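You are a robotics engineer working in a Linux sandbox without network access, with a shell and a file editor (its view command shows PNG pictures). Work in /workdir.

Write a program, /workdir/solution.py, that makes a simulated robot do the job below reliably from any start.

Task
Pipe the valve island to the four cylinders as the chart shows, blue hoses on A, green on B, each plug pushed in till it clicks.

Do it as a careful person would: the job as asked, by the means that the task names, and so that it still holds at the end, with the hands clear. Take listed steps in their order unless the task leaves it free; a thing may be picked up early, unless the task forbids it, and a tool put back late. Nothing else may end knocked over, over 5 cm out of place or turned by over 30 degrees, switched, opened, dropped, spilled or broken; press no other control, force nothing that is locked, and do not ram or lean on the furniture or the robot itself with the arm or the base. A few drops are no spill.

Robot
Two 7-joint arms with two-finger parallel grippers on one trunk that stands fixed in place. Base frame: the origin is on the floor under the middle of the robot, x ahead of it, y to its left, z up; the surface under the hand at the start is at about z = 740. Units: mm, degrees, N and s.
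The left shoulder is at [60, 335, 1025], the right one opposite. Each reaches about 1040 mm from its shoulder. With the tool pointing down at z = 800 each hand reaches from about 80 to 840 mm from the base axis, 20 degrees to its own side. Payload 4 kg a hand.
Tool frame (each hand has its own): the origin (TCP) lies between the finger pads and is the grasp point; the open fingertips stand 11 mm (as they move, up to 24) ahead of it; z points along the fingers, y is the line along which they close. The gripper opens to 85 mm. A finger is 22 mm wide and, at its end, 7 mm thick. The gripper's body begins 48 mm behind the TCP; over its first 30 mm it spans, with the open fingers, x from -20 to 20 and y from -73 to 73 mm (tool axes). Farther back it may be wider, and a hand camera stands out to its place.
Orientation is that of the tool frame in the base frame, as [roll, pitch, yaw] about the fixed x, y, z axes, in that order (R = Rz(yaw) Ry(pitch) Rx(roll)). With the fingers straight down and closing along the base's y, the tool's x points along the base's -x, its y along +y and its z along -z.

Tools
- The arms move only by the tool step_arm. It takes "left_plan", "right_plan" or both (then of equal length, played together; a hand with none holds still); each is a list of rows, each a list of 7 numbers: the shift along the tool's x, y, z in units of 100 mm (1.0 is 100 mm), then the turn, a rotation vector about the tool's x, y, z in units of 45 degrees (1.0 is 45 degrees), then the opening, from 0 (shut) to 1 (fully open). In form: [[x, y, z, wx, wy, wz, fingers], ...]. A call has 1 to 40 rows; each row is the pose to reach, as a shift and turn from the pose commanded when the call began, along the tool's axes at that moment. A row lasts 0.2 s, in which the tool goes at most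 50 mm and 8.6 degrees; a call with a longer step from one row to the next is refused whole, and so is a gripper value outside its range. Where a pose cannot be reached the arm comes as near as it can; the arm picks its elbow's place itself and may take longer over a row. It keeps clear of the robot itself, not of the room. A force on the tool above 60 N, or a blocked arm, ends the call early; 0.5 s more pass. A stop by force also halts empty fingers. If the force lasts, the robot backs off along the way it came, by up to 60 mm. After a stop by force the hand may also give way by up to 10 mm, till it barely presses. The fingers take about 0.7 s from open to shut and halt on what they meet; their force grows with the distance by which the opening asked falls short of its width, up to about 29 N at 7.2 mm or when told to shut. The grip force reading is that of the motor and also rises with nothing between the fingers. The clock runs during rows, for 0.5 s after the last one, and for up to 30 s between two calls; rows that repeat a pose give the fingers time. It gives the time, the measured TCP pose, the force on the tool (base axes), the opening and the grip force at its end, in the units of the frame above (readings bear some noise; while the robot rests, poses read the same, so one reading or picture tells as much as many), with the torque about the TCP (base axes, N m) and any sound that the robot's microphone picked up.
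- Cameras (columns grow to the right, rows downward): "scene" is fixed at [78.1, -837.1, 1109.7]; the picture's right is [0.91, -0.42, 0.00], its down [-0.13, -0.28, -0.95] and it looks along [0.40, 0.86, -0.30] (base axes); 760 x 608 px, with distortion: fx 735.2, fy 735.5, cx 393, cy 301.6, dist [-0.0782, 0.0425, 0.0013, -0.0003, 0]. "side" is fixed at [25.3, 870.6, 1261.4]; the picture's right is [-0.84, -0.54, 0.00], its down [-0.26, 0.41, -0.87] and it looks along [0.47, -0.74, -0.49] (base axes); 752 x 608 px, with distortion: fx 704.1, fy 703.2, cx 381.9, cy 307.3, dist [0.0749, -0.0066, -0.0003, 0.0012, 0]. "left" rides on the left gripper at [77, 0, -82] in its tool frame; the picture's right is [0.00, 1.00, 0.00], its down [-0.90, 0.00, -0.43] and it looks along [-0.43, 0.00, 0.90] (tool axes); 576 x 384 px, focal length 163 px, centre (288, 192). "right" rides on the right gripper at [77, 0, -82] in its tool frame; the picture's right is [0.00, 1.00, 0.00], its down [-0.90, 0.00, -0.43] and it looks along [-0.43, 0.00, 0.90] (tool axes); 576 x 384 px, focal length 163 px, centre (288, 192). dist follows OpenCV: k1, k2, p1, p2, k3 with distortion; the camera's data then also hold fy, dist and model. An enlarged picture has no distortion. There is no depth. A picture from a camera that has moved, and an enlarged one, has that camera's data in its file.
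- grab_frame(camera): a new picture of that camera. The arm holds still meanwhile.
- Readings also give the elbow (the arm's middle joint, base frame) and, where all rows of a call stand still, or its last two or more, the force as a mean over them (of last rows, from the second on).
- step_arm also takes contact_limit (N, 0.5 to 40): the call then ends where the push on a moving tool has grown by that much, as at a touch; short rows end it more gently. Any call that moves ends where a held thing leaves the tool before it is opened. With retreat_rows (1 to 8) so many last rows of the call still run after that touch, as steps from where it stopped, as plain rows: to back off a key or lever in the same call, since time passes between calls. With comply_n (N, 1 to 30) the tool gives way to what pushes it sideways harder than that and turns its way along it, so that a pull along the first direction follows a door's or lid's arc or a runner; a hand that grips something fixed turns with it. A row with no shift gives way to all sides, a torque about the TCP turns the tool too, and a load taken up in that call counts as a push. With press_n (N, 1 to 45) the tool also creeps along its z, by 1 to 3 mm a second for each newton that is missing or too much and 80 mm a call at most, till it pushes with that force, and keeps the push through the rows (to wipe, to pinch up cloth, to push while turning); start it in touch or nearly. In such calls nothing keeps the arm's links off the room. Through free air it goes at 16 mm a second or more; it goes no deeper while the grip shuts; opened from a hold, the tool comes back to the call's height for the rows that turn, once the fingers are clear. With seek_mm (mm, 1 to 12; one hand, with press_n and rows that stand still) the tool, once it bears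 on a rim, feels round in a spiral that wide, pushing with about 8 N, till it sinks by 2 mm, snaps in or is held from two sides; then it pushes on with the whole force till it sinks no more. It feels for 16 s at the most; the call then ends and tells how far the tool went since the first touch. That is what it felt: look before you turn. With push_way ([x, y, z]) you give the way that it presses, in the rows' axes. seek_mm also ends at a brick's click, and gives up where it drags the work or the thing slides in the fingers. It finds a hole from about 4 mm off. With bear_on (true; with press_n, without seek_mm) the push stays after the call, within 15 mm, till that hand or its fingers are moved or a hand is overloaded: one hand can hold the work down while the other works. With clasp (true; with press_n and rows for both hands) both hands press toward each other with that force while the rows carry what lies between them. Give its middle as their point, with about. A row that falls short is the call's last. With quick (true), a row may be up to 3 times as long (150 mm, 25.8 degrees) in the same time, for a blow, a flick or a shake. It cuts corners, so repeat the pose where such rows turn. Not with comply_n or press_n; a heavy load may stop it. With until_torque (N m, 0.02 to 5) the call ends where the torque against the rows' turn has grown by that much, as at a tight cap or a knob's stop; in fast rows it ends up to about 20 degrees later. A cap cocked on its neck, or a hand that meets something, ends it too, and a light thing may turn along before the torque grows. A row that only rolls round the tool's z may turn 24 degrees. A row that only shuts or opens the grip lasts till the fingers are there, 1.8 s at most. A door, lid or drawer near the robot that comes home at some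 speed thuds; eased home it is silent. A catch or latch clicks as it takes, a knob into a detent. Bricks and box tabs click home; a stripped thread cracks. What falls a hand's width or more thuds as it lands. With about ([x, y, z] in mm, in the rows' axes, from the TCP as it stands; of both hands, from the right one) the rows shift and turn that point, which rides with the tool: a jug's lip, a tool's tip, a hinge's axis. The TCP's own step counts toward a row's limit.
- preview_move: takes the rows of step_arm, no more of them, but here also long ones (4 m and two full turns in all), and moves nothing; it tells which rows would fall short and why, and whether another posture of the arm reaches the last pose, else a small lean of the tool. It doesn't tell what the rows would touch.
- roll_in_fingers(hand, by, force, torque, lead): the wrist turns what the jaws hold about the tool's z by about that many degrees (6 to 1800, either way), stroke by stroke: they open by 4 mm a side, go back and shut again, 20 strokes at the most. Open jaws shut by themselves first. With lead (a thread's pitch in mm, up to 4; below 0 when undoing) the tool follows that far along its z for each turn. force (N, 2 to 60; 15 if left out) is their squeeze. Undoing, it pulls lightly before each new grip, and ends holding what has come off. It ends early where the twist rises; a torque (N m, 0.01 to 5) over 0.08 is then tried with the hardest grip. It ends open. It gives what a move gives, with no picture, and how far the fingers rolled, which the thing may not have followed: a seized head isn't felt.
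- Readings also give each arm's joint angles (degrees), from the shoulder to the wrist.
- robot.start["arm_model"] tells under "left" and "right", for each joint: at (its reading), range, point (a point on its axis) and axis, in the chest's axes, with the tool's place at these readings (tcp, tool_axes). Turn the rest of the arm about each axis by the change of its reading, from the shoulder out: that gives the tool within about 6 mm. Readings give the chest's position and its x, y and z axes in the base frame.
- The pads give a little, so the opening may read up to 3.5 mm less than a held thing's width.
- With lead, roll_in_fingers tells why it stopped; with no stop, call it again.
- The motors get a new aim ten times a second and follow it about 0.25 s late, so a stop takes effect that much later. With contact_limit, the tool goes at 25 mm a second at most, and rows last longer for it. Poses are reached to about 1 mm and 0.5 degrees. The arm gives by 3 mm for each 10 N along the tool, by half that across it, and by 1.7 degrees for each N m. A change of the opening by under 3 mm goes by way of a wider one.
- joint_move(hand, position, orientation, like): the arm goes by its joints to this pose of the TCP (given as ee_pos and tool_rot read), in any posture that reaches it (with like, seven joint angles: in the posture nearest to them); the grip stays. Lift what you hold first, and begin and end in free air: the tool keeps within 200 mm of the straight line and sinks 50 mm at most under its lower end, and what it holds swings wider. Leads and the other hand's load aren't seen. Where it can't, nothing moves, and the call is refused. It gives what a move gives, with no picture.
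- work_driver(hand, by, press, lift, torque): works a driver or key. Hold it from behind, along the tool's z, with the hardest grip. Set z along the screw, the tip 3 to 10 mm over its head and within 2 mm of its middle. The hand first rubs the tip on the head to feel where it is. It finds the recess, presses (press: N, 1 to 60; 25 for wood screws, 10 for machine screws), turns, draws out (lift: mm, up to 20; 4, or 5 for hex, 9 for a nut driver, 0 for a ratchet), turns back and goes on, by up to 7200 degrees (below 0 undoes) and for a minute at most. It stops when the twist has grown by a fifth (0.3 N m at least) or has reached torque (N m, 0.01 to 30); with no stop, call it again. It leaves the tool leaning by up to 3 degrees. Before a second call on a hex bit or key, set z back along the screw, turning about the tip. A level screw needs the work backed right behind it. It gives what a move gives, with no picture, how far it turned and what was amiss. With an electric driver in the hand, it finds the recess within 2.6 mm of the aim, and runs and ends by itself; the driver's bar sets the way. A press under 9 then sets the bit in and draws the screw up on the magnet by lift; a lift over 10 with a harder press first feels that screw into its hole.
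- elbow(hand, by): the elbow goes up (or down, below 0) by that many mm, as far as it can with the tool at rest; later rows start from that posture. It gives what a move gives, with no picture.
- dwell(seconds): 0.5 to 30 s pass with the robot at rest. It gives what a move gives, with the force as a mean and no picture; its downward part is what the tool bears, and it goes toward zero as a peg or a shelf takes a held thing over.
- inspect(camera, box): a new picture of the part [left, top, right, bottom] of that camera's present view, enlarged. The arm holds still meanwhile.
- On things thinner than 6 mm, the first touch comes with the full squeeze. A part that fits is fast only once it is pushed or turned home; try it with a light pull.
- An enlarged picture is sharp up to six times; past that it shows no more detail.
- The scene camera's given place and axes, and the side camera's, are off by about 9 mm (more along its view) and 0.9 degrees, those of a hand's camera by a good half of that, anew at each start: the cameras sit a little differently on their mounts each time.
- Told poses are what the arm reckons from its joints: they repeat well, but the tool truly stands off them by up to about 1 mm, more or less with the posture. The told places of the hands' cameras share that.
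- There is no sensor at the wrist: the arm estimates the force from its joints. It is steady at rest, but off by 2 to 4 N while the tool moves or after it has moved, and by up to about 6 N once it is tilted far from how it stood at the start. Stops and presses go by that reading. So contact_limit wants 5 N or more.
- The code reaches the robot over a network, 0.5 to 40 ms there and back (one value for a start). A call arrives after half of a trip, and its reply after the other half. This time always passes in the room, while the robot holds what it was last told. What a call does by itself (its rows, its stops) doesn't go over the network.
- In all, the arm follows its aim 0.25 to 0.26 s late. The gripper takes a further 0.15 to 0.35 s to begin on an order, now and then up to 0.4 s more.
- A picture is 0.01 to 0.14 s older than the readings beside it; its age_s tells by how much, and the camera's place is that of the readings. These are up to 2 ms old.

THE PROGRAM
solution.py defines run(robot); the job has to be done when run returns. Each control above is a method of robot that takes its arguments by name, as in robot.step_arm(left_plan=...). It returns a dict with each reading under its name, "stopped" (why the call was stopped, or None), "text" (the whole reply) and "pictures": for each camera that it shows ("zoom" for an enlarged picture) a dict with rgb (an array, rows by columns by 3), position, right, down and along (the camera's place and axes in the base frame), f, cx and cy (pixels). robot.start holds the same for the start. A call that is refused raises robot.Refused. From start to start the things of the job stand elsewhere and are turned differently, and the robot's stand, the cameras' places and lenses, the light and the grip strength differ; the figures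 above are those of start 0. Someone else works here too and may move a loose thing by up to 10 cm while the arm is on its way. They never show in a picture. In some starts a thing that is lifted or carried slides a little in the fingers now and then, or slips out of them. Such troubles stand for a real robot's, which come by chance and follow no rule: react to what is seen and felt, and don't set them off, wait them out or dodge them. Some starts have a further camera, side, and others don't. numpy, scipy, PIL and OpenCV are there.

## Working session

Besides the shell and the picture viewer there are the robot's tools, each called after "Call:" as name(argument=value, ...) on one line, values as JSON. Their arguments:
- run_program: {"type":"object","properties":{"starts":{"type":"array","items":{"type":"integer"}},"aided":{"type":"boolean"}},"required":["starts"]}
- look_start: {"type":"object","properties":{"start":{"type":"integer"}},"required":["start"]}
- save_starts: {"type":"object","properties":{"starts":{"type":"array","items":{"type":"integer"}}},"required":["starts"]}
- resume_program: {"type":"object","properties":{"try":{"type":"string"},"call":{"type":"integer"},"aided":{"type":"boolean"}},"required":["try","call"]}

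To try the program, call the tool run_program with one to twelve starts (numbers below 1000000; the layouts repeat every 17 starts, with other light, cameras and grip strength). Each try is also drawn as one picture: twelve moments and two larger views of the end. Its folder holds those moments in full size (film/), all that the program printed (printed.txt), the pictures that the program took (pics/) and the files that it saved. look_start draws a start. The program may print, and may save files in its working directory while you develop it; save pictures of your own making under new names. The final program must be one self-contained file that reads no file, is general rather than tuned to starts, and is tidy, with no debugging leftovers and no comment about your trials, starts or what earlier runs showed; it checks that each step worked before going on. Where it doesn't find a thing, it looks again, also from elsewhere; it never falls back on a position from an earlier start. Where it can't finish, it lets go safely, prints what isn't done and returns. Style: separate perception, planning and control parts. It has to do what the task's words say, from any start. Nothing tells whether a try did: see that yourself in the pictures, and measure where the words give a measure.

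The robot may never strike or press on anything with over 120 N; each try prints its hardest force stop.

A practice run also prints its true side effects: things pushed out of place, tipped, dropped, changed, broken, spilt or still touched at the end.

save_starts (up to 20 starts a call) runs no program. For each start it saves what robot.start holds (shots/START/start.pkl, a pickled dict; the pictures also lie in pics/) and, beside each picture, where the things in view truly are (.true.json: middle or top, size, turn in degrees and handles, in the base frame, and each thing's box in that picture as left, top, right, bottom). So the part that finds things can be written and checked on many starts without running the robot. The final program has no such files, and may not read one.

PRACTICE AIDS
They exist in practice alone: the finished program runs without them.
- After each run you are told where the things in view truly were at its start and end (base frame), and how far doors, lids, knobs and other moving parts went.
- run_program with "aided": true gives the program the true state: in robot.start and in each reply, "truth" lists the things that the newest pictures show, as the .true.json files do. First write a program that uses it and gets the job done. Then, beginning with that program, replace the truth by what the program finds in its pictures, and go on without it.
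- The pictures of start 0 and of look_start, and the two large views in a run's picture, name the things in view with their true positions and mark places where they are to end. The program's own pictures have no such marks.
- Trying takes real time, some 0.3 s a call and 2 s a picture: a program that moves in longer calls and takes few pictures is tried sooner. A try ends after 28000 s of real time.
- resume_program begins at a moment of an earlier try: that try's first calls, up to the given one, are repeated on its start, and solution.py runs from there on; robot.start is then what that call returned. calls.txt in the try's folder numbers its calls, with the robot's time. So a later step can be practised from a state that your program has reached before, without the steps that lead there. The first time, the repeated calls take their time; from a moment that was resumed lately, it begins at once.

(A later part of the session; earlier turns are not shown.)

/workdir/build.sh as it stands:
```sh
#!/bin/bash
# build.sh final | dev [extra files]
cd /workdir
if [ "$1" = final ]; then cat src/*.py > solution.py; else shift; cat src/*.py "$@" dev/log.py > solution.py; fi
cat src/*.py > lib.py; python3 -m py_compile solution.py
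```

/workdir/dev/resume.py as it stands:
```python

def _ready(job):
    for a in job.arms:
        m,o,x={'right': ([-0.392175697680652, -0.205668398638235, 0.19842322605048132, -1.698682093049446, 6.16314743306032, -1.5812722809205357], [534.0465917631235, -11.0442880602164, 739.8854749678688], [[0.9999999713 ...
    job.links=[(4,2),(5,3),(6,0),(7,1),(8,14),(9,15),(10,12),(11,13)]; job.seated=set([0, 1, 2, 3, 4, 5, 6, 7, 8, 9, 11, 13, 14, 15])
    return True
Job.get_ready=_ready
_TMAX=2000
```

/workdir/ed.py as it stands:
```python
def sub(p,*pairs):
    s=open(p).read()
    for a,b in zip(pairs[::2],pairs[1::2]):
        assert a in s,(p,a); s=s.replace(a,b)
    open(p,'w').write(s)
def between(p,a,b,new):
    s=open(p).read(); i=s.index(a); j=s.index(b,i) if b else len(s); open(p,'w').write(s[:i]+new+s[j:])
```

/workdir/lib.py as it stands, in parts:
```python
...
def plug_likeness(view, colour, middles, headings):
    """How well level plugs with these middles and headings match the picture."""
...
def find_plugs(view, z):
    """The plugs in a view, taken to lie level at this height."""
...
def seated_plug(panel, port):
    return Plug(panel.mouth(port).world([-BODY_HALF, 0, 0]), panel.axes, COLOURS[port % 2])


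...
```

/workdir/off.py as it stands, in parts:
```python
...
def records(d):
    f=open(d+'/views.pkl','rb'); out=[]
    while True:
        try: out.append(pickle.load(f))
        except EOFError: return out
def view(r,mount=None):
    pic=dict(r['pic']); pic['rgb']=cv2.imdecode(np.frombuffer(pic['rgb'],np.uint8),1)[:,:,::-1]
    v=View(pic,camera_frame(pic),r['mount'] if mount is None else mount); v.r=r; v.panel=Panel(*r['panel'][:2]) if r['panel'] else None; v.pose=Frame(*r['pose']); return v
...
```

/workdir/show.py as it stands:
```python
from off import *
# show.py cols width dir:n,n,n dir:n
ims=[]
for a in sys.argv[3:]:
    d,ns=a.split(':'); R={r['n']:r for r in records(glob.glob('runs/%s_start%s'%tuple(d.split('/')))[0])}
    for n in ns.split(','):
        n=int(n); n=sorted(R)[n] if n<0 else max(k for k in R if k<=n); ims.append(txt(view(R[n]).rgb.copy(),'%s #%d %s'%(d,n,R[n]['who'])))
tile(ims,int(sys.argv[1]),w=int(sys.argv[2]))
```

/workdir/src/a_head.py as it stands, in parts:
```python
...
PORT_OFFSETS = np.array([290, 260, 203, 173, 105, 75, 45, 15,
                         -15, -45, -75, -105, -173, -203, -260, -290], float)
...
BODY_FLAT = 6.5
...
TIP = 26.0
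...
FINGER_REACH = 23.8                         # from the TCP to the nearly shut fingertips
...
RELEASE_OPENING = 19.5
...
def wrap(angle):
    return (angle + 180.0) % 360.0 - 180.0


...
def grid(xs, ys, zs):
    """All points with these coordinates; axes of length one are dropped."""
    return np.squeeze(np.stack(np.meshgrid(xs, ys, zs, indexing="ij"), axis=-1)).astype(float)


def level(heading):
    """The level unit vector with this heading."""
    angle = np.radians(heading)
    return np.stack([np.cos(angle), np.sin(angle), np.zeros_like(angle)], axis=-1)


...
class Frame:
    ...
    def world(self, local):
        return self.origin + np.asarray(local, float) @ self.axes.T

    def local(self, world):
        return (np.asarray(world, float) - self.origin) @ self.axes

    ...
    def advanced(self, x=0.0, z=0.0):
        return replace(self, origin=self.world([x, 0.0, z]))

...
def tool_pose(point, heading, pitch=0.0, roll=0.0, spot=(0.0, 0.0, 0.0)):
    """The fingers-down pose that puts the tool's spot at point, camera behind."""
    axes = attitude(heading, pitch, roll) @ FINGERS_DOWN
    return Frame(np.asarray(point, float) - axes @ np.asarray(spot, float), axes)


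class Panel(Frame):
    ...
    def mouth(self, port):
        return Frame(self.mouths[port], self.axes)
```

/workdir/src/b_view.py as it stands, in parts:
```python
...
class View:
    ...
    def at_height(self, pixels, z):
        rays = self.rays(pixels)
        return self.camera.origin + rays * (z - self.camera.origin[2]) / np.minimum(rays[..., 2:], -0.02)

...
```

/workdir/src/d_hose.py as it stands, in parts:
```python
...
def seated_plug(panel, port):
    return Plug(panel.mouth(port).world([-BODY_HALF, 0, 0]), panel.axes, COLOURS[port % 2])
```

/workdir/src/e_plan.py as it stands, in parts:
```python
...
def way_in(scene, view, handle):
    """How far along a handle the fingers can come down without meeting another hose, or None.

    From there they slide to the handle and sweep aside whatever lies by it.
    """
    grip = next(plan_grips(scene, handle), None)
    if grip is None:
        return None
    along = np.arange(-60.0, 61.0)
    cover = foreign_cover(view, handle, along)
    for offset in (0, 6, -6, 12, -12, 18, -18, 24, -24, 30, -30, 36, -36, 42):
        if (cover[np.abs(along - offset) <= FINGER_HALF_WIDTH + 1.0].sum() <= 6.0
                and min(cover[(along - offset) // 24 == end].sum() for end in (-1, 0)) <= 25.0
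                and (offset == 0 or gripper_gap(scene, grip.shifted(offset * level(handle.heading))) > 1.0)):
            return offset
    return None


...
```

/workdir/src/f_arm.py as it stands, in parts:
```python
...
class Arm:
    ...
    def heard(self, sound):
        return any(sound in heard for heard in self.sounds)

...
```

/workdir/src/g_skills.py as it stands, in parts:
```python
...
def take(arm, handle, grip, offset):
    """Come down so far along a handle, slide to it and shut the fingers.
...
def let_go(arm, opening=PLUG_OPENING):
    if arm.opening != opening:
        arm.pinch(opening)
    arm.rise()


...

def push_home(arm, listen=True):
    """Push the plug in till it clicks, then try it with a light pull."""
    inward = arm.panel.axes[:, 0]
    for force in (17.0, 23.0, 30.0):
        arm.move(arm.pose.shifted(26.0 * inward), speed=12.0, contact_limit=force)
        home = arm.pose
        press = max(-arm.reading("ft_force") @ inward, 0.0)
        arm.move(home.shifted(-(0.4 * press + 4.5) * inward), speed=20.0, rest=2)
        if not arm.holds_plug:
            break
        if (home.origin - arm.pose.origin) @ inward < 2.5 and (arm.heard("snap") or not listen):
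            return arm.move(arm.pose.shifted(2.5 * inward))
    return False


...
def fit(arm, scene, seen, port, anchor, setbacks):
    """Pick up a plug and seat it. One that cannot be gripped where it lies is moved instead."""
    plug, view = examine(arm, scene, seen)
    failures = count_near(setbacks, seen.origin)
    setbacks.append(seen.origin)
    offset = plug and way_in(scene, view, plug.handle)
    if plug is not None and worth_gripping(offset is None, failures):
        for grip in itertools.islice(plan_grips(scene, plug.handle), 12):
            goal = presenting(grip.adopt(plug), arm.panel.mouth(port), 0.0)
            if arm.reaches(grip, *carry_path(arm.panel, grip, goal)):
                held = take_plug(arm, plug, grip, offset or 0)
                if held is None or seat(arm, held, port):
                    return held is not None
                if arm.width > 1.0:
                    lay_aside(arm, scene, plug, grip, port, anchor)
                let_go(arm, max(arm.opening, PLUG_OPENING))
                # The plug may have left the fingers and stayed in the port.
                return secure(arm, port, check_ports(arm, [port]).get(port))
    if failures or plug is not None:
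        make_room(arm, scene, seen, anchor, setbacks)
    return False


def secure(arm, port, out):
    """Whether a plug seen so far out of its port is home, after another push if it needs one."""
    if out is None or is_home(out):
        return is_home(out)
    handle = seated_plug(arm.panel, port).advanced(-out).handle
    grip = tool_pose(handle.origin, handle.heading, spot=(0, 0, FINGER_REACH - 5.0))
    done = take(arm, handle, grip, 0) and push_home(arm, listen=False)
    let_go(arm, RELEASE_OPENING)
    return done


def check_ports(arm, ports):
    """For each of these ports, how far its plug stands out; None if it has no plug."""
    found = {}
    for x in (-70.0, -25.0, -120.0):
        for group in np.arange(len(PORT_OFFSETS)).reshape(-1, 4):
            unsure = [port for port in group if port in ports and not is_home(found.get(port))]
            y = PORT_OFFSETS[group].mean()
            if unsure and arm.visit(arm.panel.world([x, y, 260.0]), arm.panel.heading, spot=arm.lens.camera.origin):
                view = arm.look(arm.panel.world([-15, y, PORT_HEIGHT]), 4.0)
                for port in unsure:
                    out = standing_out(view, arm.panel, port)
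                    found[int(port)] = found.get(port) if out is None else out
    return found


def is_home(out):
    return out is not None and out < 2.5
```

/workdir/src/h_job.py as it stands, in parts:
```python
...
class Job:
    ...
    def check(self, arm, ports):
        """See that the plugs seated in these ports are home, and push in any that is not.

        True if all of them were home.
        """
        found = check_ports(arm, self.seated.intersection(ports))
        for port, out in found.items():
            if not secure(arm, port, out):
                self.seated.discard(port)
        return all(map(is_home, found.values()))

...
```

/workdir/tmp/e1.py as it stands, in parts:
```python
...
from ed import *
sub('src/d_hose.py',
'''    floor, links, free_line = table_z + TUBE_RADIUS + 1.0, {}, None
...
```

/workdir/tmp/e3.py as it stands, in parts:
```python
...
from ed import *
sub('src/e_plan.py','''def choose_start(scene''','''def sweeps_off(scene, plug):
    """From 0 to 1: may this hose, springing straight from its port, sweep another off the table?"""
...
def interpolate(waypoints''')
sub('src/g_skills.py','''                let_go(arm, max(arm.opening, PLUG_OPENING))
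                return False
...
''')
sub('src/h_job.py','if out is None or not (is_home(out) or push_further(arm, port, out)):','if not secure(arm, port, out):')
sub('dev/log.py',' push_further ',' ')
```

```bash
cd /workdir && cat t13.py off.py ed.py sum.py lg.sh dev/log.py mkresume.py; ls runs | tail -20
```

```text
from off import *
import re
from multiprocessing import Pool
def one(d):
    R={r['n']:r for r in records(d)}; out=[]; ex=None
    for l in open(d+'/log.txt'):
        m=re.match(r'@(\d+) examine \((\w)<(\S+) (\S+) (\S+) h(\S+) p(\S+)>,#(\d+)',l)
        if m: ex=m
        t=re.match(r'@(\d+) take (\w+) \((\S+?),.*in (\S+),roll',l)
        if t and ex and float(t[3])>9 and int(t[1])-int(ex[1])<12:
            v=view(R[int(ex[8])]); g=[float(x) for x in ex.groups()[2:7]]
            p=Plug(v.panel.world(g[:3]),attitude(g[3],g[4]),'blue' if ex[2]=='b' else 'green'); off=int(t[4])
            al=np.arange(-80.,81); c=foreign_cover(v,p.handle,al)
            px=v.project(Frame(p.handle.origin,attitude(p.heading)).world(grid(np.arange(70,-70,-.5),np.arange(30,-30,-.5),0))).astype(np.float32)
            out.append((d[5:].replace('_start','/')+'@'+t[1],off,c,cv2.remap(v.rgb,px[...,0],px[...,1],cv2.INTER_AREA),g[2])); ex=None
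    return out
if __name__=='__main__':
    res=sum(Pool(4).map(one,sorted(glob.glob('runs/01[01346]_*'))),[]); pickle.dump(res,open('tmp/cover.pkl','wb'))
    al=np.arange(-80.,81); f=lambda r:min(r[2][(al-r[1])//36==e].sum() for e in(-1,0))
    res.sort(key=f,reverse=True); print(len(res),[round(f(r)) for r in res[:50]]); ims=[]
    for r in res[:28]:
        im=r[3].copy(); cv2.rectangle(im,(25,140-2*r[1]-22),(95,140-2*r[1]+22),(255,255,0)); ims.append(txt(txt(im,r[0][1:],(0,14)),'%.0f z%.0f'%(f(r),r[4]),(0,275)))
    tile(ims,14)
import pickle,glob,sys,time
from lib import *
import lib
np.set_printoptions(precision=1,suppress=True,linewidth=220)
def records(d):
    f=open(d+'/views.pkl','rb'); out=[]
    while True:
        try: out.append(pickle.load(f))
        except EOFError: return out
def view(r,mount=None):
    pic=dict(r['pic']); pic['rgb']=cv2.imdecode(np.frombuffer(pic['rgb'],np.uint8),1)[:,:,::-1]
    v=View(pic,camera_frame(pic),r['mount'] if mount is None else mount); v.r=r; v.panel=Panel(*r['panel'][:2]) if r['panel'] else None; v.pose=Frame(*r['pose']); return v
def tile(ims,cols,out='tmp/a.png',w=None):
    if w: ims=[cv2.resize(i,(w,int(i.shape[0]*w/i.shape[1])),interpolation=cv2.INTER_AREA) for i in ims]
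    H=max(i.shape[0] for i in ims);W=max(i.shape[1] for i in ims)
    ims=[np.pad(i if i.ndim==3 else np.dstack([i]*3),((0,H-i.shape[0]),(0,W-i.shape[1]),(0,0))) for i in ims]
    ims+=[ims[0]*0]*(-len(ims)%cols)
    cv2.imwrite(out,np.vstack([np.hstack(ims[i:i+cols]) for i in range(0,len(ims),cols)])[:,:,::-1])
def txt(im,s,p=(4,16)):
    im=np.ascontiguousarray(im); cv2.putText(im,str(s),tuple(int(x) for x in p),0,0.55,(255,0,0),1,cv2.LINE_AA); return im
def draw_scene(v,sc,k=1):
    im=cv2.resize(v.rgb,None,fx=k,fy=k); P=lambda x:np.round((v.project(x)+.5)*k-.5).astype(np.int32)
    for i,p in enumerate(sc.plugs):
        cv2.polylines(im,[P(p.world([[-12,8,0],[12,8,0],[26,0,0],[12,-8,0],[-12,-8,0]]))],True,(255,0,0),1)
        if p.tube is not None: cv2.polylines(im,[P(p.tube)],False,[(255,255,0),(255,0,255),(255,255,255),(0,0,0),(255,128,0)][i%5] if p.mate else (255,0,0),1)
    return im
def draw_fit(v,p,half=30,size=240):
    im=v.rgb.copy()
    for sh,h in ((lib.BODY_SHAPE,(lib.STEM_SHAPE,lib.TAIL_SHAPE)),(lib.STEM_SHAPE,(lib.BODY_SHAPE,))):
        for q in v.project(p.world(outline(v,p,sh,h)[0])): cv2.circle(im,tuple(int(round(x)) for x in q),0 if v.focal/v.camera.local(p.origin)[2]<6 else 1,(255,0,0),-1)
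    c=v.project(p.world([5,0,0])); r=int(half*v.focal/v.camera.local(p.origin)[2])
    return cv2.resize(cv2.getRectSubPix(im,(2*r,2*r),tuple(float(x) for x in np.clip(c,0,[575,383]))),(size,size),interpolation=cv2.INTER_AREA)
def draw_shift(im,v,plug,sh):
    P=lambda x:tuple(np.round(v.project(x)).astype(int).tolist())
    if sh is None: return im
    cv2.arrowedLine(im,P(sh.handle.origin),P(sh.goal.origin),(255,0,0),2)
    q=sh.goal.carry(sh.handle.adopt(plug)); cv2.line(im,P(q.world([-19,0,0])),P(q.world([26,0,0])),(255,255,0),3)
    return im
def sub(p,*pairs):
    s=open(p).read()
    for a,b in zip(pairs[::2],pairs[1::2]):
        assert a in s,(p,a); s=s.replace(a,b)
    open(p,'w').write(s)
def between(p,a,b,new):
    s=open(p).read(); i=s.index(a); j=s.index(b,i) if b else len(s); open(p,'w').write(s[:i]+new+s[j:])
import sys,glob,re
for d in sorted(glob.glob('runs/%s_*'%sys.argv[1]),key=lambda d:int(d.split('start')[1])):
    L=open(d+'/log.txt').read().splitlines(); o=[]; t=0
    for l in L:
        m=re.search(r' t(\d+)/',l)
        if m: t=m.group(1)
        w=l.split()
        if not w: continue
        if l.startswith('@'):
            n=w[0]
            if w[1]=='seat': o.append(w[3] if w[2]=='True' else 'FAIL%s%s'%(w[3],n))
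            elif w[1]=='RESULT': o.append(' '.join(w[2:]))
            elif w[1]=='shift_hose': o.append('shift'+w[2][0]+n)
            elif w[1]=='take' and w[2]=='True':
                m=re.search(r'in (\S+),roll (\S+) pitch ([-\d]+)',l); s=''.join(k+v for k,v in zip('irp',m.groups()) if abs(int(v))>5)
                if s: o.append('['+s+']')
            elif w[2] in('False','None','()') and w[1]!='feel_table' or w[2].startswith('(None'): (o and o[-1].startswith('no-'+w[1])) or o.append('no-'+w[1]+n)
        elif l.startswith('  #'):
            if 'joint' in w[1] and int(w[0][1:])>6: o.append('J'+w[0])
            elif 'stopped' in l and 'CONTACT' not in l or 'REFUSED' in l: o.append('STOP'+w[0])
            elif re.search(r'\] (?!snap|stopped)[a-z]+ ',l.split(' j ')[-1]) and ' j ' in l: o.append('SOUND'+w[0])
        elif 'Error' in l: o.append(l[:80])
    print(d[5:],'t'+str(t),' '.join(o[:45]+o[45:][-1:]))
#!/bin/bash
# lg.sh run start from to
awk -v a=$3 -v b=$4 '{n=$1; gsub(/[#@]/,"",n); if(n+0>=a&&n+0<=b)print}' runs/$1_start$2/log.txt | grep -v " look " | sed -E 's/ +/ /g; s/\/[0-9]+ / /; s/step_ //' | if [ -z "$5" ]; then sed -E 's/ j \[[^]]*\]//'; else cat; fi | cut -c1-200

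# ---------------- dev wrapper ----------------
import time as _time, pickle as _pickle, traceback as _tb
np.set_printoptions(precision=1,suppress=True,linewidth=220)
_LOG=[None,0,0]; _TMAX=1300
def log(*a):
    if _LOG[0] is None: _LOG[0]=open('log.txt','w')
    _LOG[0].write(' '.join(('%.2f'%x if isinstance(x,(float,np.floating)) else str(x)) for x in a)+'\n'); _LOG[0].flush()
class Spy:
    def __init__(s,r): s.r=r; s.start=r.start; s.Refused=r.Refused; s.n=0; s.t0=_time.time(); _LOG[0]=None
    def __getattr__(s,k):
        f=getattr(s.r,k)
        def g(**kw):
            s.n+=1; _LOG[1]=s.n
            try: r=f(**kw)
            except s.r.Refused as e:
                log('  #%d %s REFUSED %s'%(s.n,k,e)); raise
            s.last=r
            if r.get('t',0)>_TMAX: raise TimeoutError('dev limit')
            h=kw.get('hand') or ('left' if 'left_plan' in kw else 'right' if 'right_plan' in kw else None)
            if k=='preview_move':
                if 'short' in r['text']: log('  #%d preview'%s.n,r['text'][22:130])
            elif h: log('  #%d %s %s t%.0f/%.0f'%(s.n,k[:5],h[0],r['t'],_time.time()-s.t0),np.array(r[h+'_ee_pos']),np.round(r[h+'_tool_rot']).astype(int),'F',np.array(r[h+'_ft_force']),'g',r[h+'_grip_width'],'j',np.round(r[h+'_joint angles']).astype(int),r.get('heard') or '',(r['stopped'] or '').replace('the force on the tool changed by as much as was asked','CONTACT').split('; the commanded')[0][:140])
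            return r
        return g
_look=Arm.look
def _spy_look(self,point,zoom):
    v=_look(self,point,zoom); r=self.robot.last; pic=dict(r['pictures']['zoom'])
    pic['rgb']=cv2.imencode('.jpg',pic['rgb'][:,:,::-1],[cv2.IMWRITE_JPEG_QUALITY,97,cv2.IMWRITE_JPEG_SAMPLING_FACTOR,cv2.IMWRITE_JPEG_SAMPLING_FACTOR_444])[1].tobytes()
    import sys; pic['position']=v.told.origin; pic['right'],pic['down'],pic['along']=v.told.axes.T
    who=sys._getframe(1).f_code.co_name; v.n=self.robot.n
    _pickle.dump(dict(n=v.n,pic=pic,mount=self.mount,who=who,arm=self.name,point=np.array(point),pose=(self.pose.origin,self.pose.axes),width=self.width,table=self.table_z,panel=self.panel and (self.panel.origin,self.panel.axes),truth=r.get('truth')),open('views.pkl','ab'))
    log('  #%d look %s'%(v.n,who))
    return v
Arm.look=_spy_look
def _f(x):
    if isinstance(x,Shift): return 'Shift(%s r%.0f -> %s)'%(_f(x.handle),x.handle.radius,_f(x.goal))
    if isinstance(x,Frame):
        o=x.origin if _P[0] is None or x.origin[2]<500 or isinstance(x,Panel) else _P[0].local(x.origin)
        return '%s<%.1f %.1f %.1f h%.1f p%.1f>'%(getattr(x,'colour','')[:1]+('' if getattr(x,'seen',1) else '?'),*o,x.heading,x.pitch)
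    if isinstance(x,Scene): return 'Scene#%d(%d plugs,%d paired)'%(x.view.n,len(x.plugs),sum(p.mate is not None for p in x.plugs))
    if isinstance(x,dict): return ' '.join('%s:%s'%(k,_f(v)) for k,v in x.items())
    if isinstance(x,View): return '#%d'%x.n
    if isinstance(x,(list,tuple)): return '('+','.join(_f(y) for y in x[:4])+')'
    if isinstance(x,(float,np.floating)): return '%.2f'%x
    if isinstance(x,np.ndarray) and x.size>8: return 'arr'
    return str(x)
_P=[None]
def _trace(name,owner=None,extra=None):
    f=getattr(owner,name) if owner else globals()[name]
    def g(*a,**k):
        if a and isinstance(a[0],Arm): _P[0]=a[0].panel
        r=f(*a,**k); log('@%d'%_LOG[1],name,_f(r),_f(extra(*a)) if extra else ''); return r
    if owner: setattr(owner,name,g)
    else: globals()[name]=g
for _n in 'look_over choose_end check_ports take_plug adjust match_words read_chart choose_start examine plan_shift shift_hose enter push_home find_tube'.split(): _trace(_n)
_trace('feel_table',extra=lambda a:a.panel); _trace('spot_panel',extra=lambda a:a.panel)
_trace('take',extra=lambda a,h,g,e:(a.width,g.local(a.pose.origin),'in %s'%e,'roll %.0f pitch %.0f'%(np.degrees(np.arcsin(g.axes[2,1])),-g.pitch)))
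_trace('line_up',extra=lambda a,h,p:(h,p)); _trace('seat',extra=lambda *a:a[2]); _trace('free_ends',Scene)
_fin=Job.finish
def _finish(job):
    a=job.arms[1]
    if a.panel is not None and a.robot.start.get('truth') is not None:
        a.visit(a.panel.world([-170,0,400]),0,spot=a.lens.camera.origin); got=[]
        for y in (230,-230):
            a.look(a.panel.world([-60,y,0]),3.2)
            T=a.robot.last['truth']; T=T['things'] if isinstance(T,dict) else T
            for t in T:
                if 'air hose' in t['name']:
                    C=a.panel.local(t['corners']); C=C[np.argsort(-C[:,0])[:2]]; P=np.argmin(abs(PORT_OFFSETS-C[:,1:2]),1)
                    got.append([t['name'][0],*{int(p) if np.linalg.norm(c-[-29,PORT_OFFSETS[p],46])<5 else -1 for p,c in zip(P,C)}])
        a.look(a.panel.world([-90,0,0]),2.0)
        want={('bg'[l[0]%2],*sorted(l)) for l in [(4,2),(5,3),(6,0),(7,1),(8,14),(9,15),(10,12),(11,13)]}
        got={(g[0],*sorted(g[1:])) for g in got}
        log('@ RESULT','OK%d'%len(got) if got<=want else 'BAD %s'%sorted(got-want))
    _fin(job)
Job.finish=_finish
_run=run
def run(robot):
    try: _run(Spy(robot))
    except Exception: log(_tb.format_exc()); print('DEV CRASH',_tb.format_exc()[-300:])
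# mkresume.py RUN/START call  -> dev/resume.py (state of the job at that call), then ./build.sh dev dev/resume.py
from off import *
import re
d='runs/%s_start%s'%tuple(sys.argv[1].split('/')); n=int(sys.argv[2])
R=[r for r in records(d) if r['n']<=n+3]; S={}
for r in R: S[r['arm']]=(r['mount'].tolist(),r['panel'][0].tolist(),r['panel'][1].tolist()) if r['panel'] else None
seated={int(m[2]) for m in re.finditer(r'@(\d+) seat True (\d+)',open(d+'/log.txt').read()) if int(m[1])<=n}
open('dev/resume.py','w').write('''
def _ready(job):
    for a in job.arms:
        m,o,x=%r[a.name]; a.mount=np.array(m); a.panel=Panel(np.array(o),np.array(x))
    job.links=[(4,2),(5,3),(6,0),(7,1),(8,14),(9,15),(10,12),(11,13)]; job.seated=set(%r)
    return True
Job.get_ready=_ready
_TMAX=2000
'''%(S,sorted(seated))+'\n'.join(sys.argv[3:])+'\n'); print(sorted(seated))
014_start40
014_start41
014_start43
014_start44
014_start45
014_start46
014_start50
015_start37
016_start51
016_start53
016_start55
016_start56
016_start57
016_start59
016_start60
016_start62
016_start63
016_start64
016_start65
016_start67
```

```bash
cd /workdir && python3 - <<'E'
from ed import *
sub('src/e_plan.py','along = np.arange(-60.0, 61.0)','along = np.arange(-80.0, 81.0)',
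"min(cover[(along - offset) // 24 == end].sum() for end in (-1, 0)) <= 25.0","min(cover[(along - offset) // 36 == end].sum() for end in (-1, 0)) <= 10.0",
'''    From there they slide to the handle and sweep aside whatever lies by it.
''','''    From there they slide to the handle and sweep aside whatever lies by it. A hose that
    shows both before and behind them would run between them.
''')
sub('src/h_job.py','''        """See that the plugs seated in these ports are home, and push in any that is not.

        True if all of them were home.
        """
        found = check_ports(arm, self.seated.intersection(ports))
        for port, out in found.items():
            if not secure(arm, port, out):
                self.seated.discard(port)
''','''        """See that the plugs seated in these ports are home, and push in any on this arm's side that is not.

        True if all of them were home.
        """
        found = check_ports(arm, self.seated.intersection(ports))
        for port, out in found.items():
            if out is None or (PORT_OFFSETS[port] * arm.side > 0 and not secure(arm, port, out)):
                self.seated.discard(port)
''')
sub('src/g_skills.py','''    offset = plug and way_in(scene, view, plug.handle)
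    if plug is not None and worth''','''    if plug is not None and hangs_in(arm.panel, plug, port):
        return secure(arm, port, check_ports(arm, [port]).get(port))
    offset = plug and way_in(scene, view, plug.handle)
    if plug is not None and worth''')
sub('src/d_hose.py','''COLOURS[port % 2])

''','''COLOURS[port % 2])


def hangs_in(panel, plug, port):
    """Whether a plug's stem is in this port, however far."""
    x, *aside = panel.mouth(port).local(plug.world([TIP, 0, 0]))
    return x > 1.0 and np.hypot(*aside) < 5.0 and abs(wrap(plug.heading - panel.heading)) < 20.0

''')
E
./lg.sh 016 65 690 960 | grep "^@" | head -70
```

```text
@690 take True (15.10,[ 0. -0.6 -0.1],in 0,roll 0 pitch -0)
@691 take_plug g<-1.9 -0.0 18.2 h-180.0 p-0.0> 
@693 seat False 11
@694 plan_shift Shift(g<-79.6 181.1 6.5 h165.4 p-0.0> r8 -> <-133.5 270.1 9.0 h120.4 p0.0>) 
@711 check_ports 11:None 
@746 check_ports 4:0.57 5:1.34 6:0.81 7:0.90 8:0.63 9:0.67 10:0.59 12:0.71 14:0.91 15:0.42 0:1.11 1:1.17 2:1.97 3:11.80 
@750 take False (20.40,[ 6.1 11.9 -82.7],in 0,roll 0 pitch -0)
@755 look_over #755 
@755 choose_start (None,None) 
@775 look_over #775 
@775 choose_start (None,None) 
@778 look_over #778 
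@778 choose_start (None,None) 
@798 look_over #798 
@798 choose_start (None,None) 
@801 look_over #801 
@801 choose_start (None,None) 
@821 look_over #821 
@821 choose_start (None,None) 
@824 look_over #824 
@824 choose_start (g?<124.1 131.2 4.0 h9.2 p0.0>,11) 
@824 plan_shift Shift(g<-130.8 51.7 3.0 h53.5 p0.0> r3 -> <-212.2 -325.2 4.5 h91.0 p0.0>) 
@827 find_tube g<-123.1 46.1 3.0 h43.5 p0.0> 
@832 take True (3.20,[ 0.4 1.1 -0.3],in 0,roll 0 pitch -0)
@836 shift_hose True 
@839 look_over #839 
@839 choose_start (g<-187.7 -127.3 6.5 h62.6 p0.0>,11) 
@845 examine (g<-187.6 -127.3 8.4 h59.6 p6.9>,#842) 
@851 take True (14.80,[ 0.5 -0.5 0.6],in -12,roll 0 pitch 7)
@852 take_plug g<-3.0 0.0 17.5 h180.0 p0.0> 
@856 line_up (g<-3.3 -0.6 17.3 h-179.9 p-1.0>,<-0.3 -104.9 45.6 h-0.0 p-0.0>) (g<-3.0 0.0 17.5 h180.0 p0.0>,11)
@858 enter True 
@861 push_home True 
@863 seat True 11
@866 look_over #866 
@866 free_ends ((-6.76,g<-202.6 -303.4 6.5 h-104.5 p0.0>)) 
@866 choose_end (g<-202.6 -303.4 6.5 h-104.5 p0.0>,True) 
@872 examine (g<-202.8 -302.5 6.5 h-103.4 p0.0>,#869) 
@877 take True (13.60,[ 0.2 0.4 -0.1],in 0,roll 0 pitch 0)
@878 take_plug g<-3.7 0.0 18.2 h180.0 p-0.0> 
@882 line_up (g<-3.9 -0.8 18.0 h179.7 p-0.4>,<-0.2 -203.2 45.8 h-0.0 p-0.0>) (g<-3.7 0.0 18.2 h180.0 p-0.0>,13)
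@884 enter True 
@887 push_home True 
@889 seat True 13
@895 check_ports 8:0.54 9:0.67 10:0.50 11:0.51 12:0.31 13:0.84 14:0.51 15:0.01 
@900 look_over #900 
@900 free_ends () 
@900 choose_end (g?<25.8 254.6 4.0 h-8.6 p-0.0>,False) 
@920 look_over #920 
@920 free_ends () 
@920 choose_end (g?<57.1 225.5 4.0 h-3.3 p-0.0>,False) 
@925 look_over #925 
@925 free_ends ((-7.73,g<-10.4 187.1 6.5 h3.7 p0.0>)) 
@925 choose_end (g<-10.4 187.1 6.5 h3.7 p0.0>,True) 
@931 examine (g<-25.2 174.6 48.1 h-4.8 p8.6>,#928) 
@931 plan_shift None 
@934 look_over #934 
@934 free_ends () 
@934 choose_end (g?<25.7 257.4 4.0 h-3.9 p-0.0>,False) 
@954 look_over #954 
@954 free_ends () 
@954 choose_end (g?<61.2 213.2 4.0 h-7.9 p-0.0>,False) 
@959 look_over #959 
@959 free_ends ((-7.18,g<-9.8 188.1 6.5 h3.6 p0.0>)) 
@959 choose_end (g<-9.8 188.1 6.5 h3.6 p0.0>,True) 
```

```bash
cd /workdir && python3 - <<'E'
from ed import *
sub('src/d_hose.py','''    x, *aside = panel.mouth(port).local(plug.world([TIP, 0, 0]))
    return x > 1.0 and np.hypot(*aside) < 5.0 and abs(wrap(plug.heading - panel.heading)) < 20.0
''','''    x, *aside = panel.mouth(port).local(plug.origin)
    return x > -TIP - 2.0 and np.hypot(*aside) < 5.0 and abs(wrap(plug.heading - panel.heading)) < 20.0
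''')
E
python3 mkresume.py 016/65 895 "_r=Job.get_ready" "def _r2(j): _r(j); j.seated.discard(3); return True" "Job.get_ready=_r2" && ./build.sh dev dev/resume.py; python3 show.py 2 700 016/65:441,755
```

```text
[0, 1, 2, 3, 4, 5, 6, 7, 8, 9, 10, 11, 12, 13, 14, 15]
```

View /workdir/tmp/a.png

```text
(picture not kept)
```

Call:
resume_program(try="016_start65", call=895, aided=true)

```text
start 65: the program ran to its end; ended at 1170 s after 141 calls; force stops 0; side effects: none; picture: runs/017_start65/film.png
truly, at the start (base frame, mm): blue air hose middle [461.0, 94.0, 743.0]; blue hose plug middle [452.0, 281.0, 747.0], turned -1.0 degrees; blue hose plug middle [446.0, -92.0, 747.0], turned 0.0 degrees; green air hose middle [538.0, 147.0, 743.0]; green hose plug middle [548.0, 334.0, 747.0], turned -7.0 degrees; green hose plug middle [504.0, -37.0, 747.0], turned -6.0 degrees; blue air hose middle [598.0, 172.0, 743.0]; blue hose plug middle [590.0, 359.0, 747.0], turned -1.0 degrees; blue hose plug middle [582.0, -14.0, 747.0], turned -1.0 degrees; green air hose middle [669.0, 151.0, 743.0]; green hose plug middle [685.0, 337.0, 747.0], turned -9.0 degrees; green hose plug middle [628.0, -32.0, 747.0], turned -9.0 degrees; blue air hose middle [517.0, -292.0, 743.0]; blue hose plug middle [499.0, -106.0, 747.0], turned 2.0 degrees; blue hose plug middle [511.0, -479.0, 747.0], turned 2.0 degrees; green air hose middle [474.0, -169.0, 748.0]
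truly, at the end (base frame, mm): blue air hose middle [576.0, 93.0, 776.0]; blue hose plug middle [675.0, 144.0, 786.0], turned -92.0 degrees; blue hose plug middle [676.0, 45.0, 786.0], turned 91.0 degrees; green air hose middle [587.0, 68.0, 795.0]; green hose plug middle [676.0, 113.0, 785.0], turned -91.0 degrees; green hose plug middle [675.0, 15.0, 786.0], turned 91.0 degrees; blue air hose middle [600.0, 109.0, 771.0]; blue hose plug middle [676.0, 230.0, 786.0], turned -90.0 degrees; blue hose plug middle [676.0, -15.0, 786.0], turned 90.0 degrees; green air hose middle [600.0, 79.0, 769.0]; green hose plug middle [676.0, 200.0, 786.0], turned -89.0 degrees; green hose plug middle [676.0, -44.0, 786.0], turned 89.0 degrees; blue air hose middle [577.0, -182.0, 771.0]; blue hose plug middle [676.0, -134.0, 786.0], turned -92.0 degrees; blue hose plug middle [676.0, -232.0, 786.0], turned 89.0 degrees; green air hose middle [592.0, -183.0, 790.0]
```

```bash
cd /workdir && python3 sum.py 017 && grep "^@" runs/017_start65/log.txt | tail -22 | cut -c1-170
```

```text
017_start65 t1170 no-free_ends@7 J#17 no-free_ends@27 BAD [('g', -1, 13)]
@7 free_ends () 
@7 choose_end (g?<24.5 277.3 4.0 h13.4 p0.0>,False) 
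@27 look_over #27 
@27 free_ends () 
@27 choose_end (g?<61.6 214.8 4.0 h-7.9 p-0.0>,False) 
@32 look_over #32 
@32 free_ends ((-7.49,g<-9.2 190.6 6.5 h-5.2 p0.0>)) 
@32 choose_end (g<-9.2 190.6 6.5 h-5.2 p0.0>,True) 
@38 examine (g<-25.2 175.0 48.8 h-4.8 p9.2>,#35) 
@47 check_ports 3:11.41 
@51 take True (13.60,[ 0.6 -0.3 -0.4],in 0,roll 0 pitch -0)
@54 push_home True 
@70 check_ports 0:0.64 1:0.61 2:1.37 3:10.08 4:0.69 5:1.38 6:0.93 7:1.01 
@74 take True (13.60,[ 0.8 -0.3  0.1],in 0,roll 0 pitch -0)
@77 push_home True 
@87 check_ports 8:0.28 9:0.21 10:0.24 11:0.16 12:0.32 13:0.71 14:0.41 15:-0.04 
@103 check_ports 0:0.71 1:0.71 2:1.43 3:5.54 4:0.54 5:1.21 6:0.72 7:0.80 
@107 take True (13.60,[ 0.1 -0.6 -0. ],in 0,roll 0 pitch -0)
@110 push_home True 
@120 check_ports 8:0.19 9:0.18 10:0.15 11:0.12 12:0.27 13:1.01 14:0.39 15:-0.16 
@130 check_ports 0:0.68 1:0.59 2:1.21 3:0.46 4:0.67 5:1.37 6:0.89 7:0.99 
@ RESULT BAD [('g', -1, 13)]
```

```bash
cd /workdir && cat > t14.py <<'E'
from off import *
R={r['n']:r for r in records('runs/016_start65')}
for n,pix in ((441,(447,243)),(755,(566,128))):
    v=view(R[n]); z=v.panel.origin[2]+BODY_FLAT; print(n,v.rgb.shape,[(p.colour,v.panel.local(p.origin),round(p.heading)) for p in find_plugs(v,z)])
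    for rise in (0,30,60,90):
        stem=v.at_height(np.array(pix)*v.rgb.shape[1]/700,z+rise)
        tries=grid(np.arange(0,360,4),np.arange(14,26),np.arange(-4,5)).reshape(-1,3); h=tries[:,0]
        m=stem-tries[:,1:2]*level(h)+tries[:,2:]*level(h+90); s,b,t=plug_likeness(v,'green',m,h); i=s.argmax(); print('  ',rise,v.panel.local(m[i]),h[i],'%.2f %.2f %.2f'%(s[i],b[i],t[i]))
E
python3 t14.py | cut -c1-600
```

```text
441 (384, 576, 3) [('green', array([-114.5, -102.3,    6.5]), -120)]
   0 [-114.8 -103.4    6.5] 240.0 0.85 0.85 1.00
   30 [-117.5 -111.7   36.5] 240.0 0.76 0.80 1.00
   60 [-120.6 -118.6   66.5] 240.0 0.64 0.70 0.94
   90 [-121.2 -124.5   96.5] 232.0 0.58 0.63 1.00
755 (384, 576, 3) [('green', array([-203.9,  -10.3,    6.5]), -148)]
   0 [-203.7  -10.     6.5] 212.0 1.00 1.00 1.00
   30 [-201.5  -25.1   36.5] 208.0 1.00 1.00 1.00
   60 [-198.3  -38.    66.5] 212.0 0.97 1.00 0.95
   90 [-193.1  -52.4   96.5] 208.0 0.78 0.80 1.00
```

```bash
cd /workdir && ./lg.sh 017 65 47 57; ./lg.sh 017 65 74 79;  ./lg.sh 017 65 107 112; grep " look " runs/017_start65/log.txt | tr '\n' ' ' | tr -s ' '; python3 show.py 3 600 017/65:35,44,60,93,127,135
```

```text
@47 check_ports 3:11.41 
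 #48 l t1061 [657.1 113.8 857.8] [-180 0 -180] F [ 0.8 0.6 -0.9] g 21.60 
 #49 l t1063 [656.8 114.3 821.4] [-180 0 180] F [-0.2 0.6 -0.7] g 21.60 
 #50 l t1064 [656.3 114.4 805.8] [-180 0 -180] F [ 0.3 0.7 -0.4] g 21.60 
 #51 l t1066 [656.2 114. 805.6] [-180 0 -180] F [-0.6 0.2 -2.4] g 13.60 
@51 take True (13.60,[ 0.6 -0.3 -0.4],in 0,roll 0 pitch -0)
 #52 l t1068 [661.7 113.9 805.9] [-180 -1 180] F [-0.5 1.8 -0.5] g 13.60 stopped in row 7 (left hand): CONTACT
 #53 l t1069 [659.4 113.8 805.4] [-180 0 -180] F [ 7.8 -2.3 -0.8] g 13.60 
 #54 l t1070 [659.3 113.8 805.5] [-180 0 -180] F [ 2. -2.1 -0.6] g 13.60 
@54 push_home True 
 #55 l t1071 [659.7 114.9 805.7] [-180 0 -180] F [ 1.9 1.7 -1. ] g 19.20 
 #56 l t1075 [659.6 114.2 900.2] [-180 0 -180] F [ 1.7 0.9 -2.5] g 19.20 
 #74 l t1091 [657.3 114. 805.1] [-180 0 -180] F [ 1.2 -0.9 0.5] g 13.60 
@74 take True (13.60,[ 0.8 -0.3 0.1],in 0,roll 0 pitch -0)
 #75 l t1093 [662.3 113.8 805.6] [-180 -1 180] F [ 2.4 -1.9 -0.7] g 13.60 stopped in row 7 (left hand): CONTACT
 #76 l t1094 [661.5 113.8 805.3] [-180 0 -180] F [10.4 -2.6 0.4] g 13.60 
 #77 l t1095 [661.4 113.8 805.4] [-180 0 -180] F [ 6.4 -2.4 -0.4] g 13.60 
@77 push_home True 
 #78 l t1097 [661.5 113.8 805.6] [-180 0 -180] F [ 0.6 -0.4 -1.1] g 19.20 
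 #79 l t1101 [659.7 113.8 900.2] [-180 0 -180] F [ 0.7 0.5 -0.7] g 19.20 
 #107 l t1130 [662.5 113.7 805.2] [-180 0 -180] F [ 0.6 -0.7 0.2] g 13.60 
@107 take True (13.60,[ 0.1 -0.6 -0. ],in 0,roll 0 pitch -0)
 #108 l t1132 [667.7 113.6 805.5] [180 -1 180] F [-1.3 0.7 1.8] g 13.60 snap stopped in row 8 (left hand): CONTACT
 #109 l t1133 [667.1 113.9 804.9] [-180 0 -180] F [ 9.3 -2.2 0.3] g 13.60 
 #110 l t1134 [667.2 113.9 805.1] [-180 0 -180] F [ 3.2 -1.4 0.5] g 13.60 
@110 push_home True 
 #111 l t1135 [666.4 114.2 805.4] [-180 0 -180] F [1.6 1.5 0.1] g 19.20 
 #112 l t1140 [665.4 114.3 900.2] [-180 0 -180] F [ 0. 1.9 -1.5] g 19.20 
 #7 look look_over #27 look look_over #32 look look_over #35 look look_down #38 look examine #41 look check_ports #44 look check_ports #47 look check_ports #59 look check_ports #64 look check_ports #67 look check_ports #70 look check_ports #84 look check_ports #87 look check_ports #92 look check_ports #97 look check_ports #100 look check_ports #103 look check_ports #117 look check_ports #120 look check_ports #125 look check_ports #130 look check_ports #133 look _finish #134 look _finish #135 look _finish 
```

View /workdir/tmp/a.png

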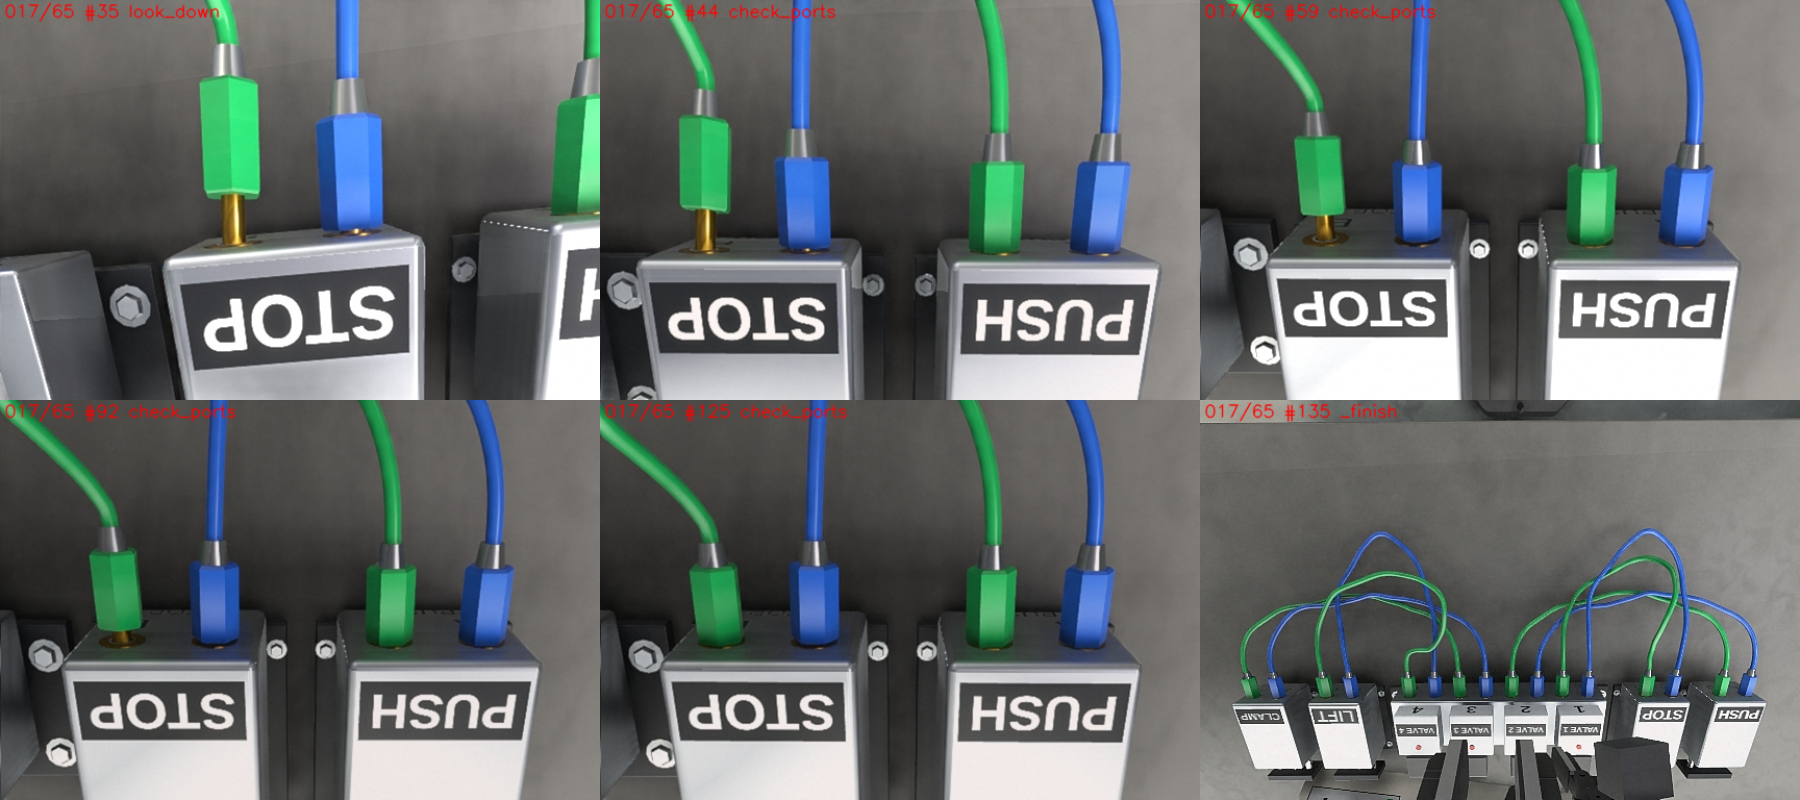

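```bash
cd /workdir && python3 - <<'E'
from ed import *
between('src/g_skills.py','def secure(','def check_ports(','''def secure(arm, port, out):
    """Whether a plug seen so far out of its port is home, after further pushes if it needs them."""
    for _ in range(3):
        if out is None or is_home(out):
            break
        handle = seated_plug(arm.panel, port).advanced(-out).handle
        if take(arm, handle, tool_pose(handle.origin, handle.heading, spot=(0, 0, FINGER_REACH - 5.0)), 0):
            push_home(arm)
            let_go(arm, RELEASE_OPENING)
        out = check_ports(arm, [port]).get(port)
    return is_home(out)


''')
sub('src/g_skills.py','def push_home(arm, listen=True):','def push_home(arm):','(arm.heard("snap") or not listen)','arm.heard("snap")')
E
./build.sh dev && rm -rf /tmp/src_018 && cp -r src /tmp/src_018
```

```text
(no output)
```

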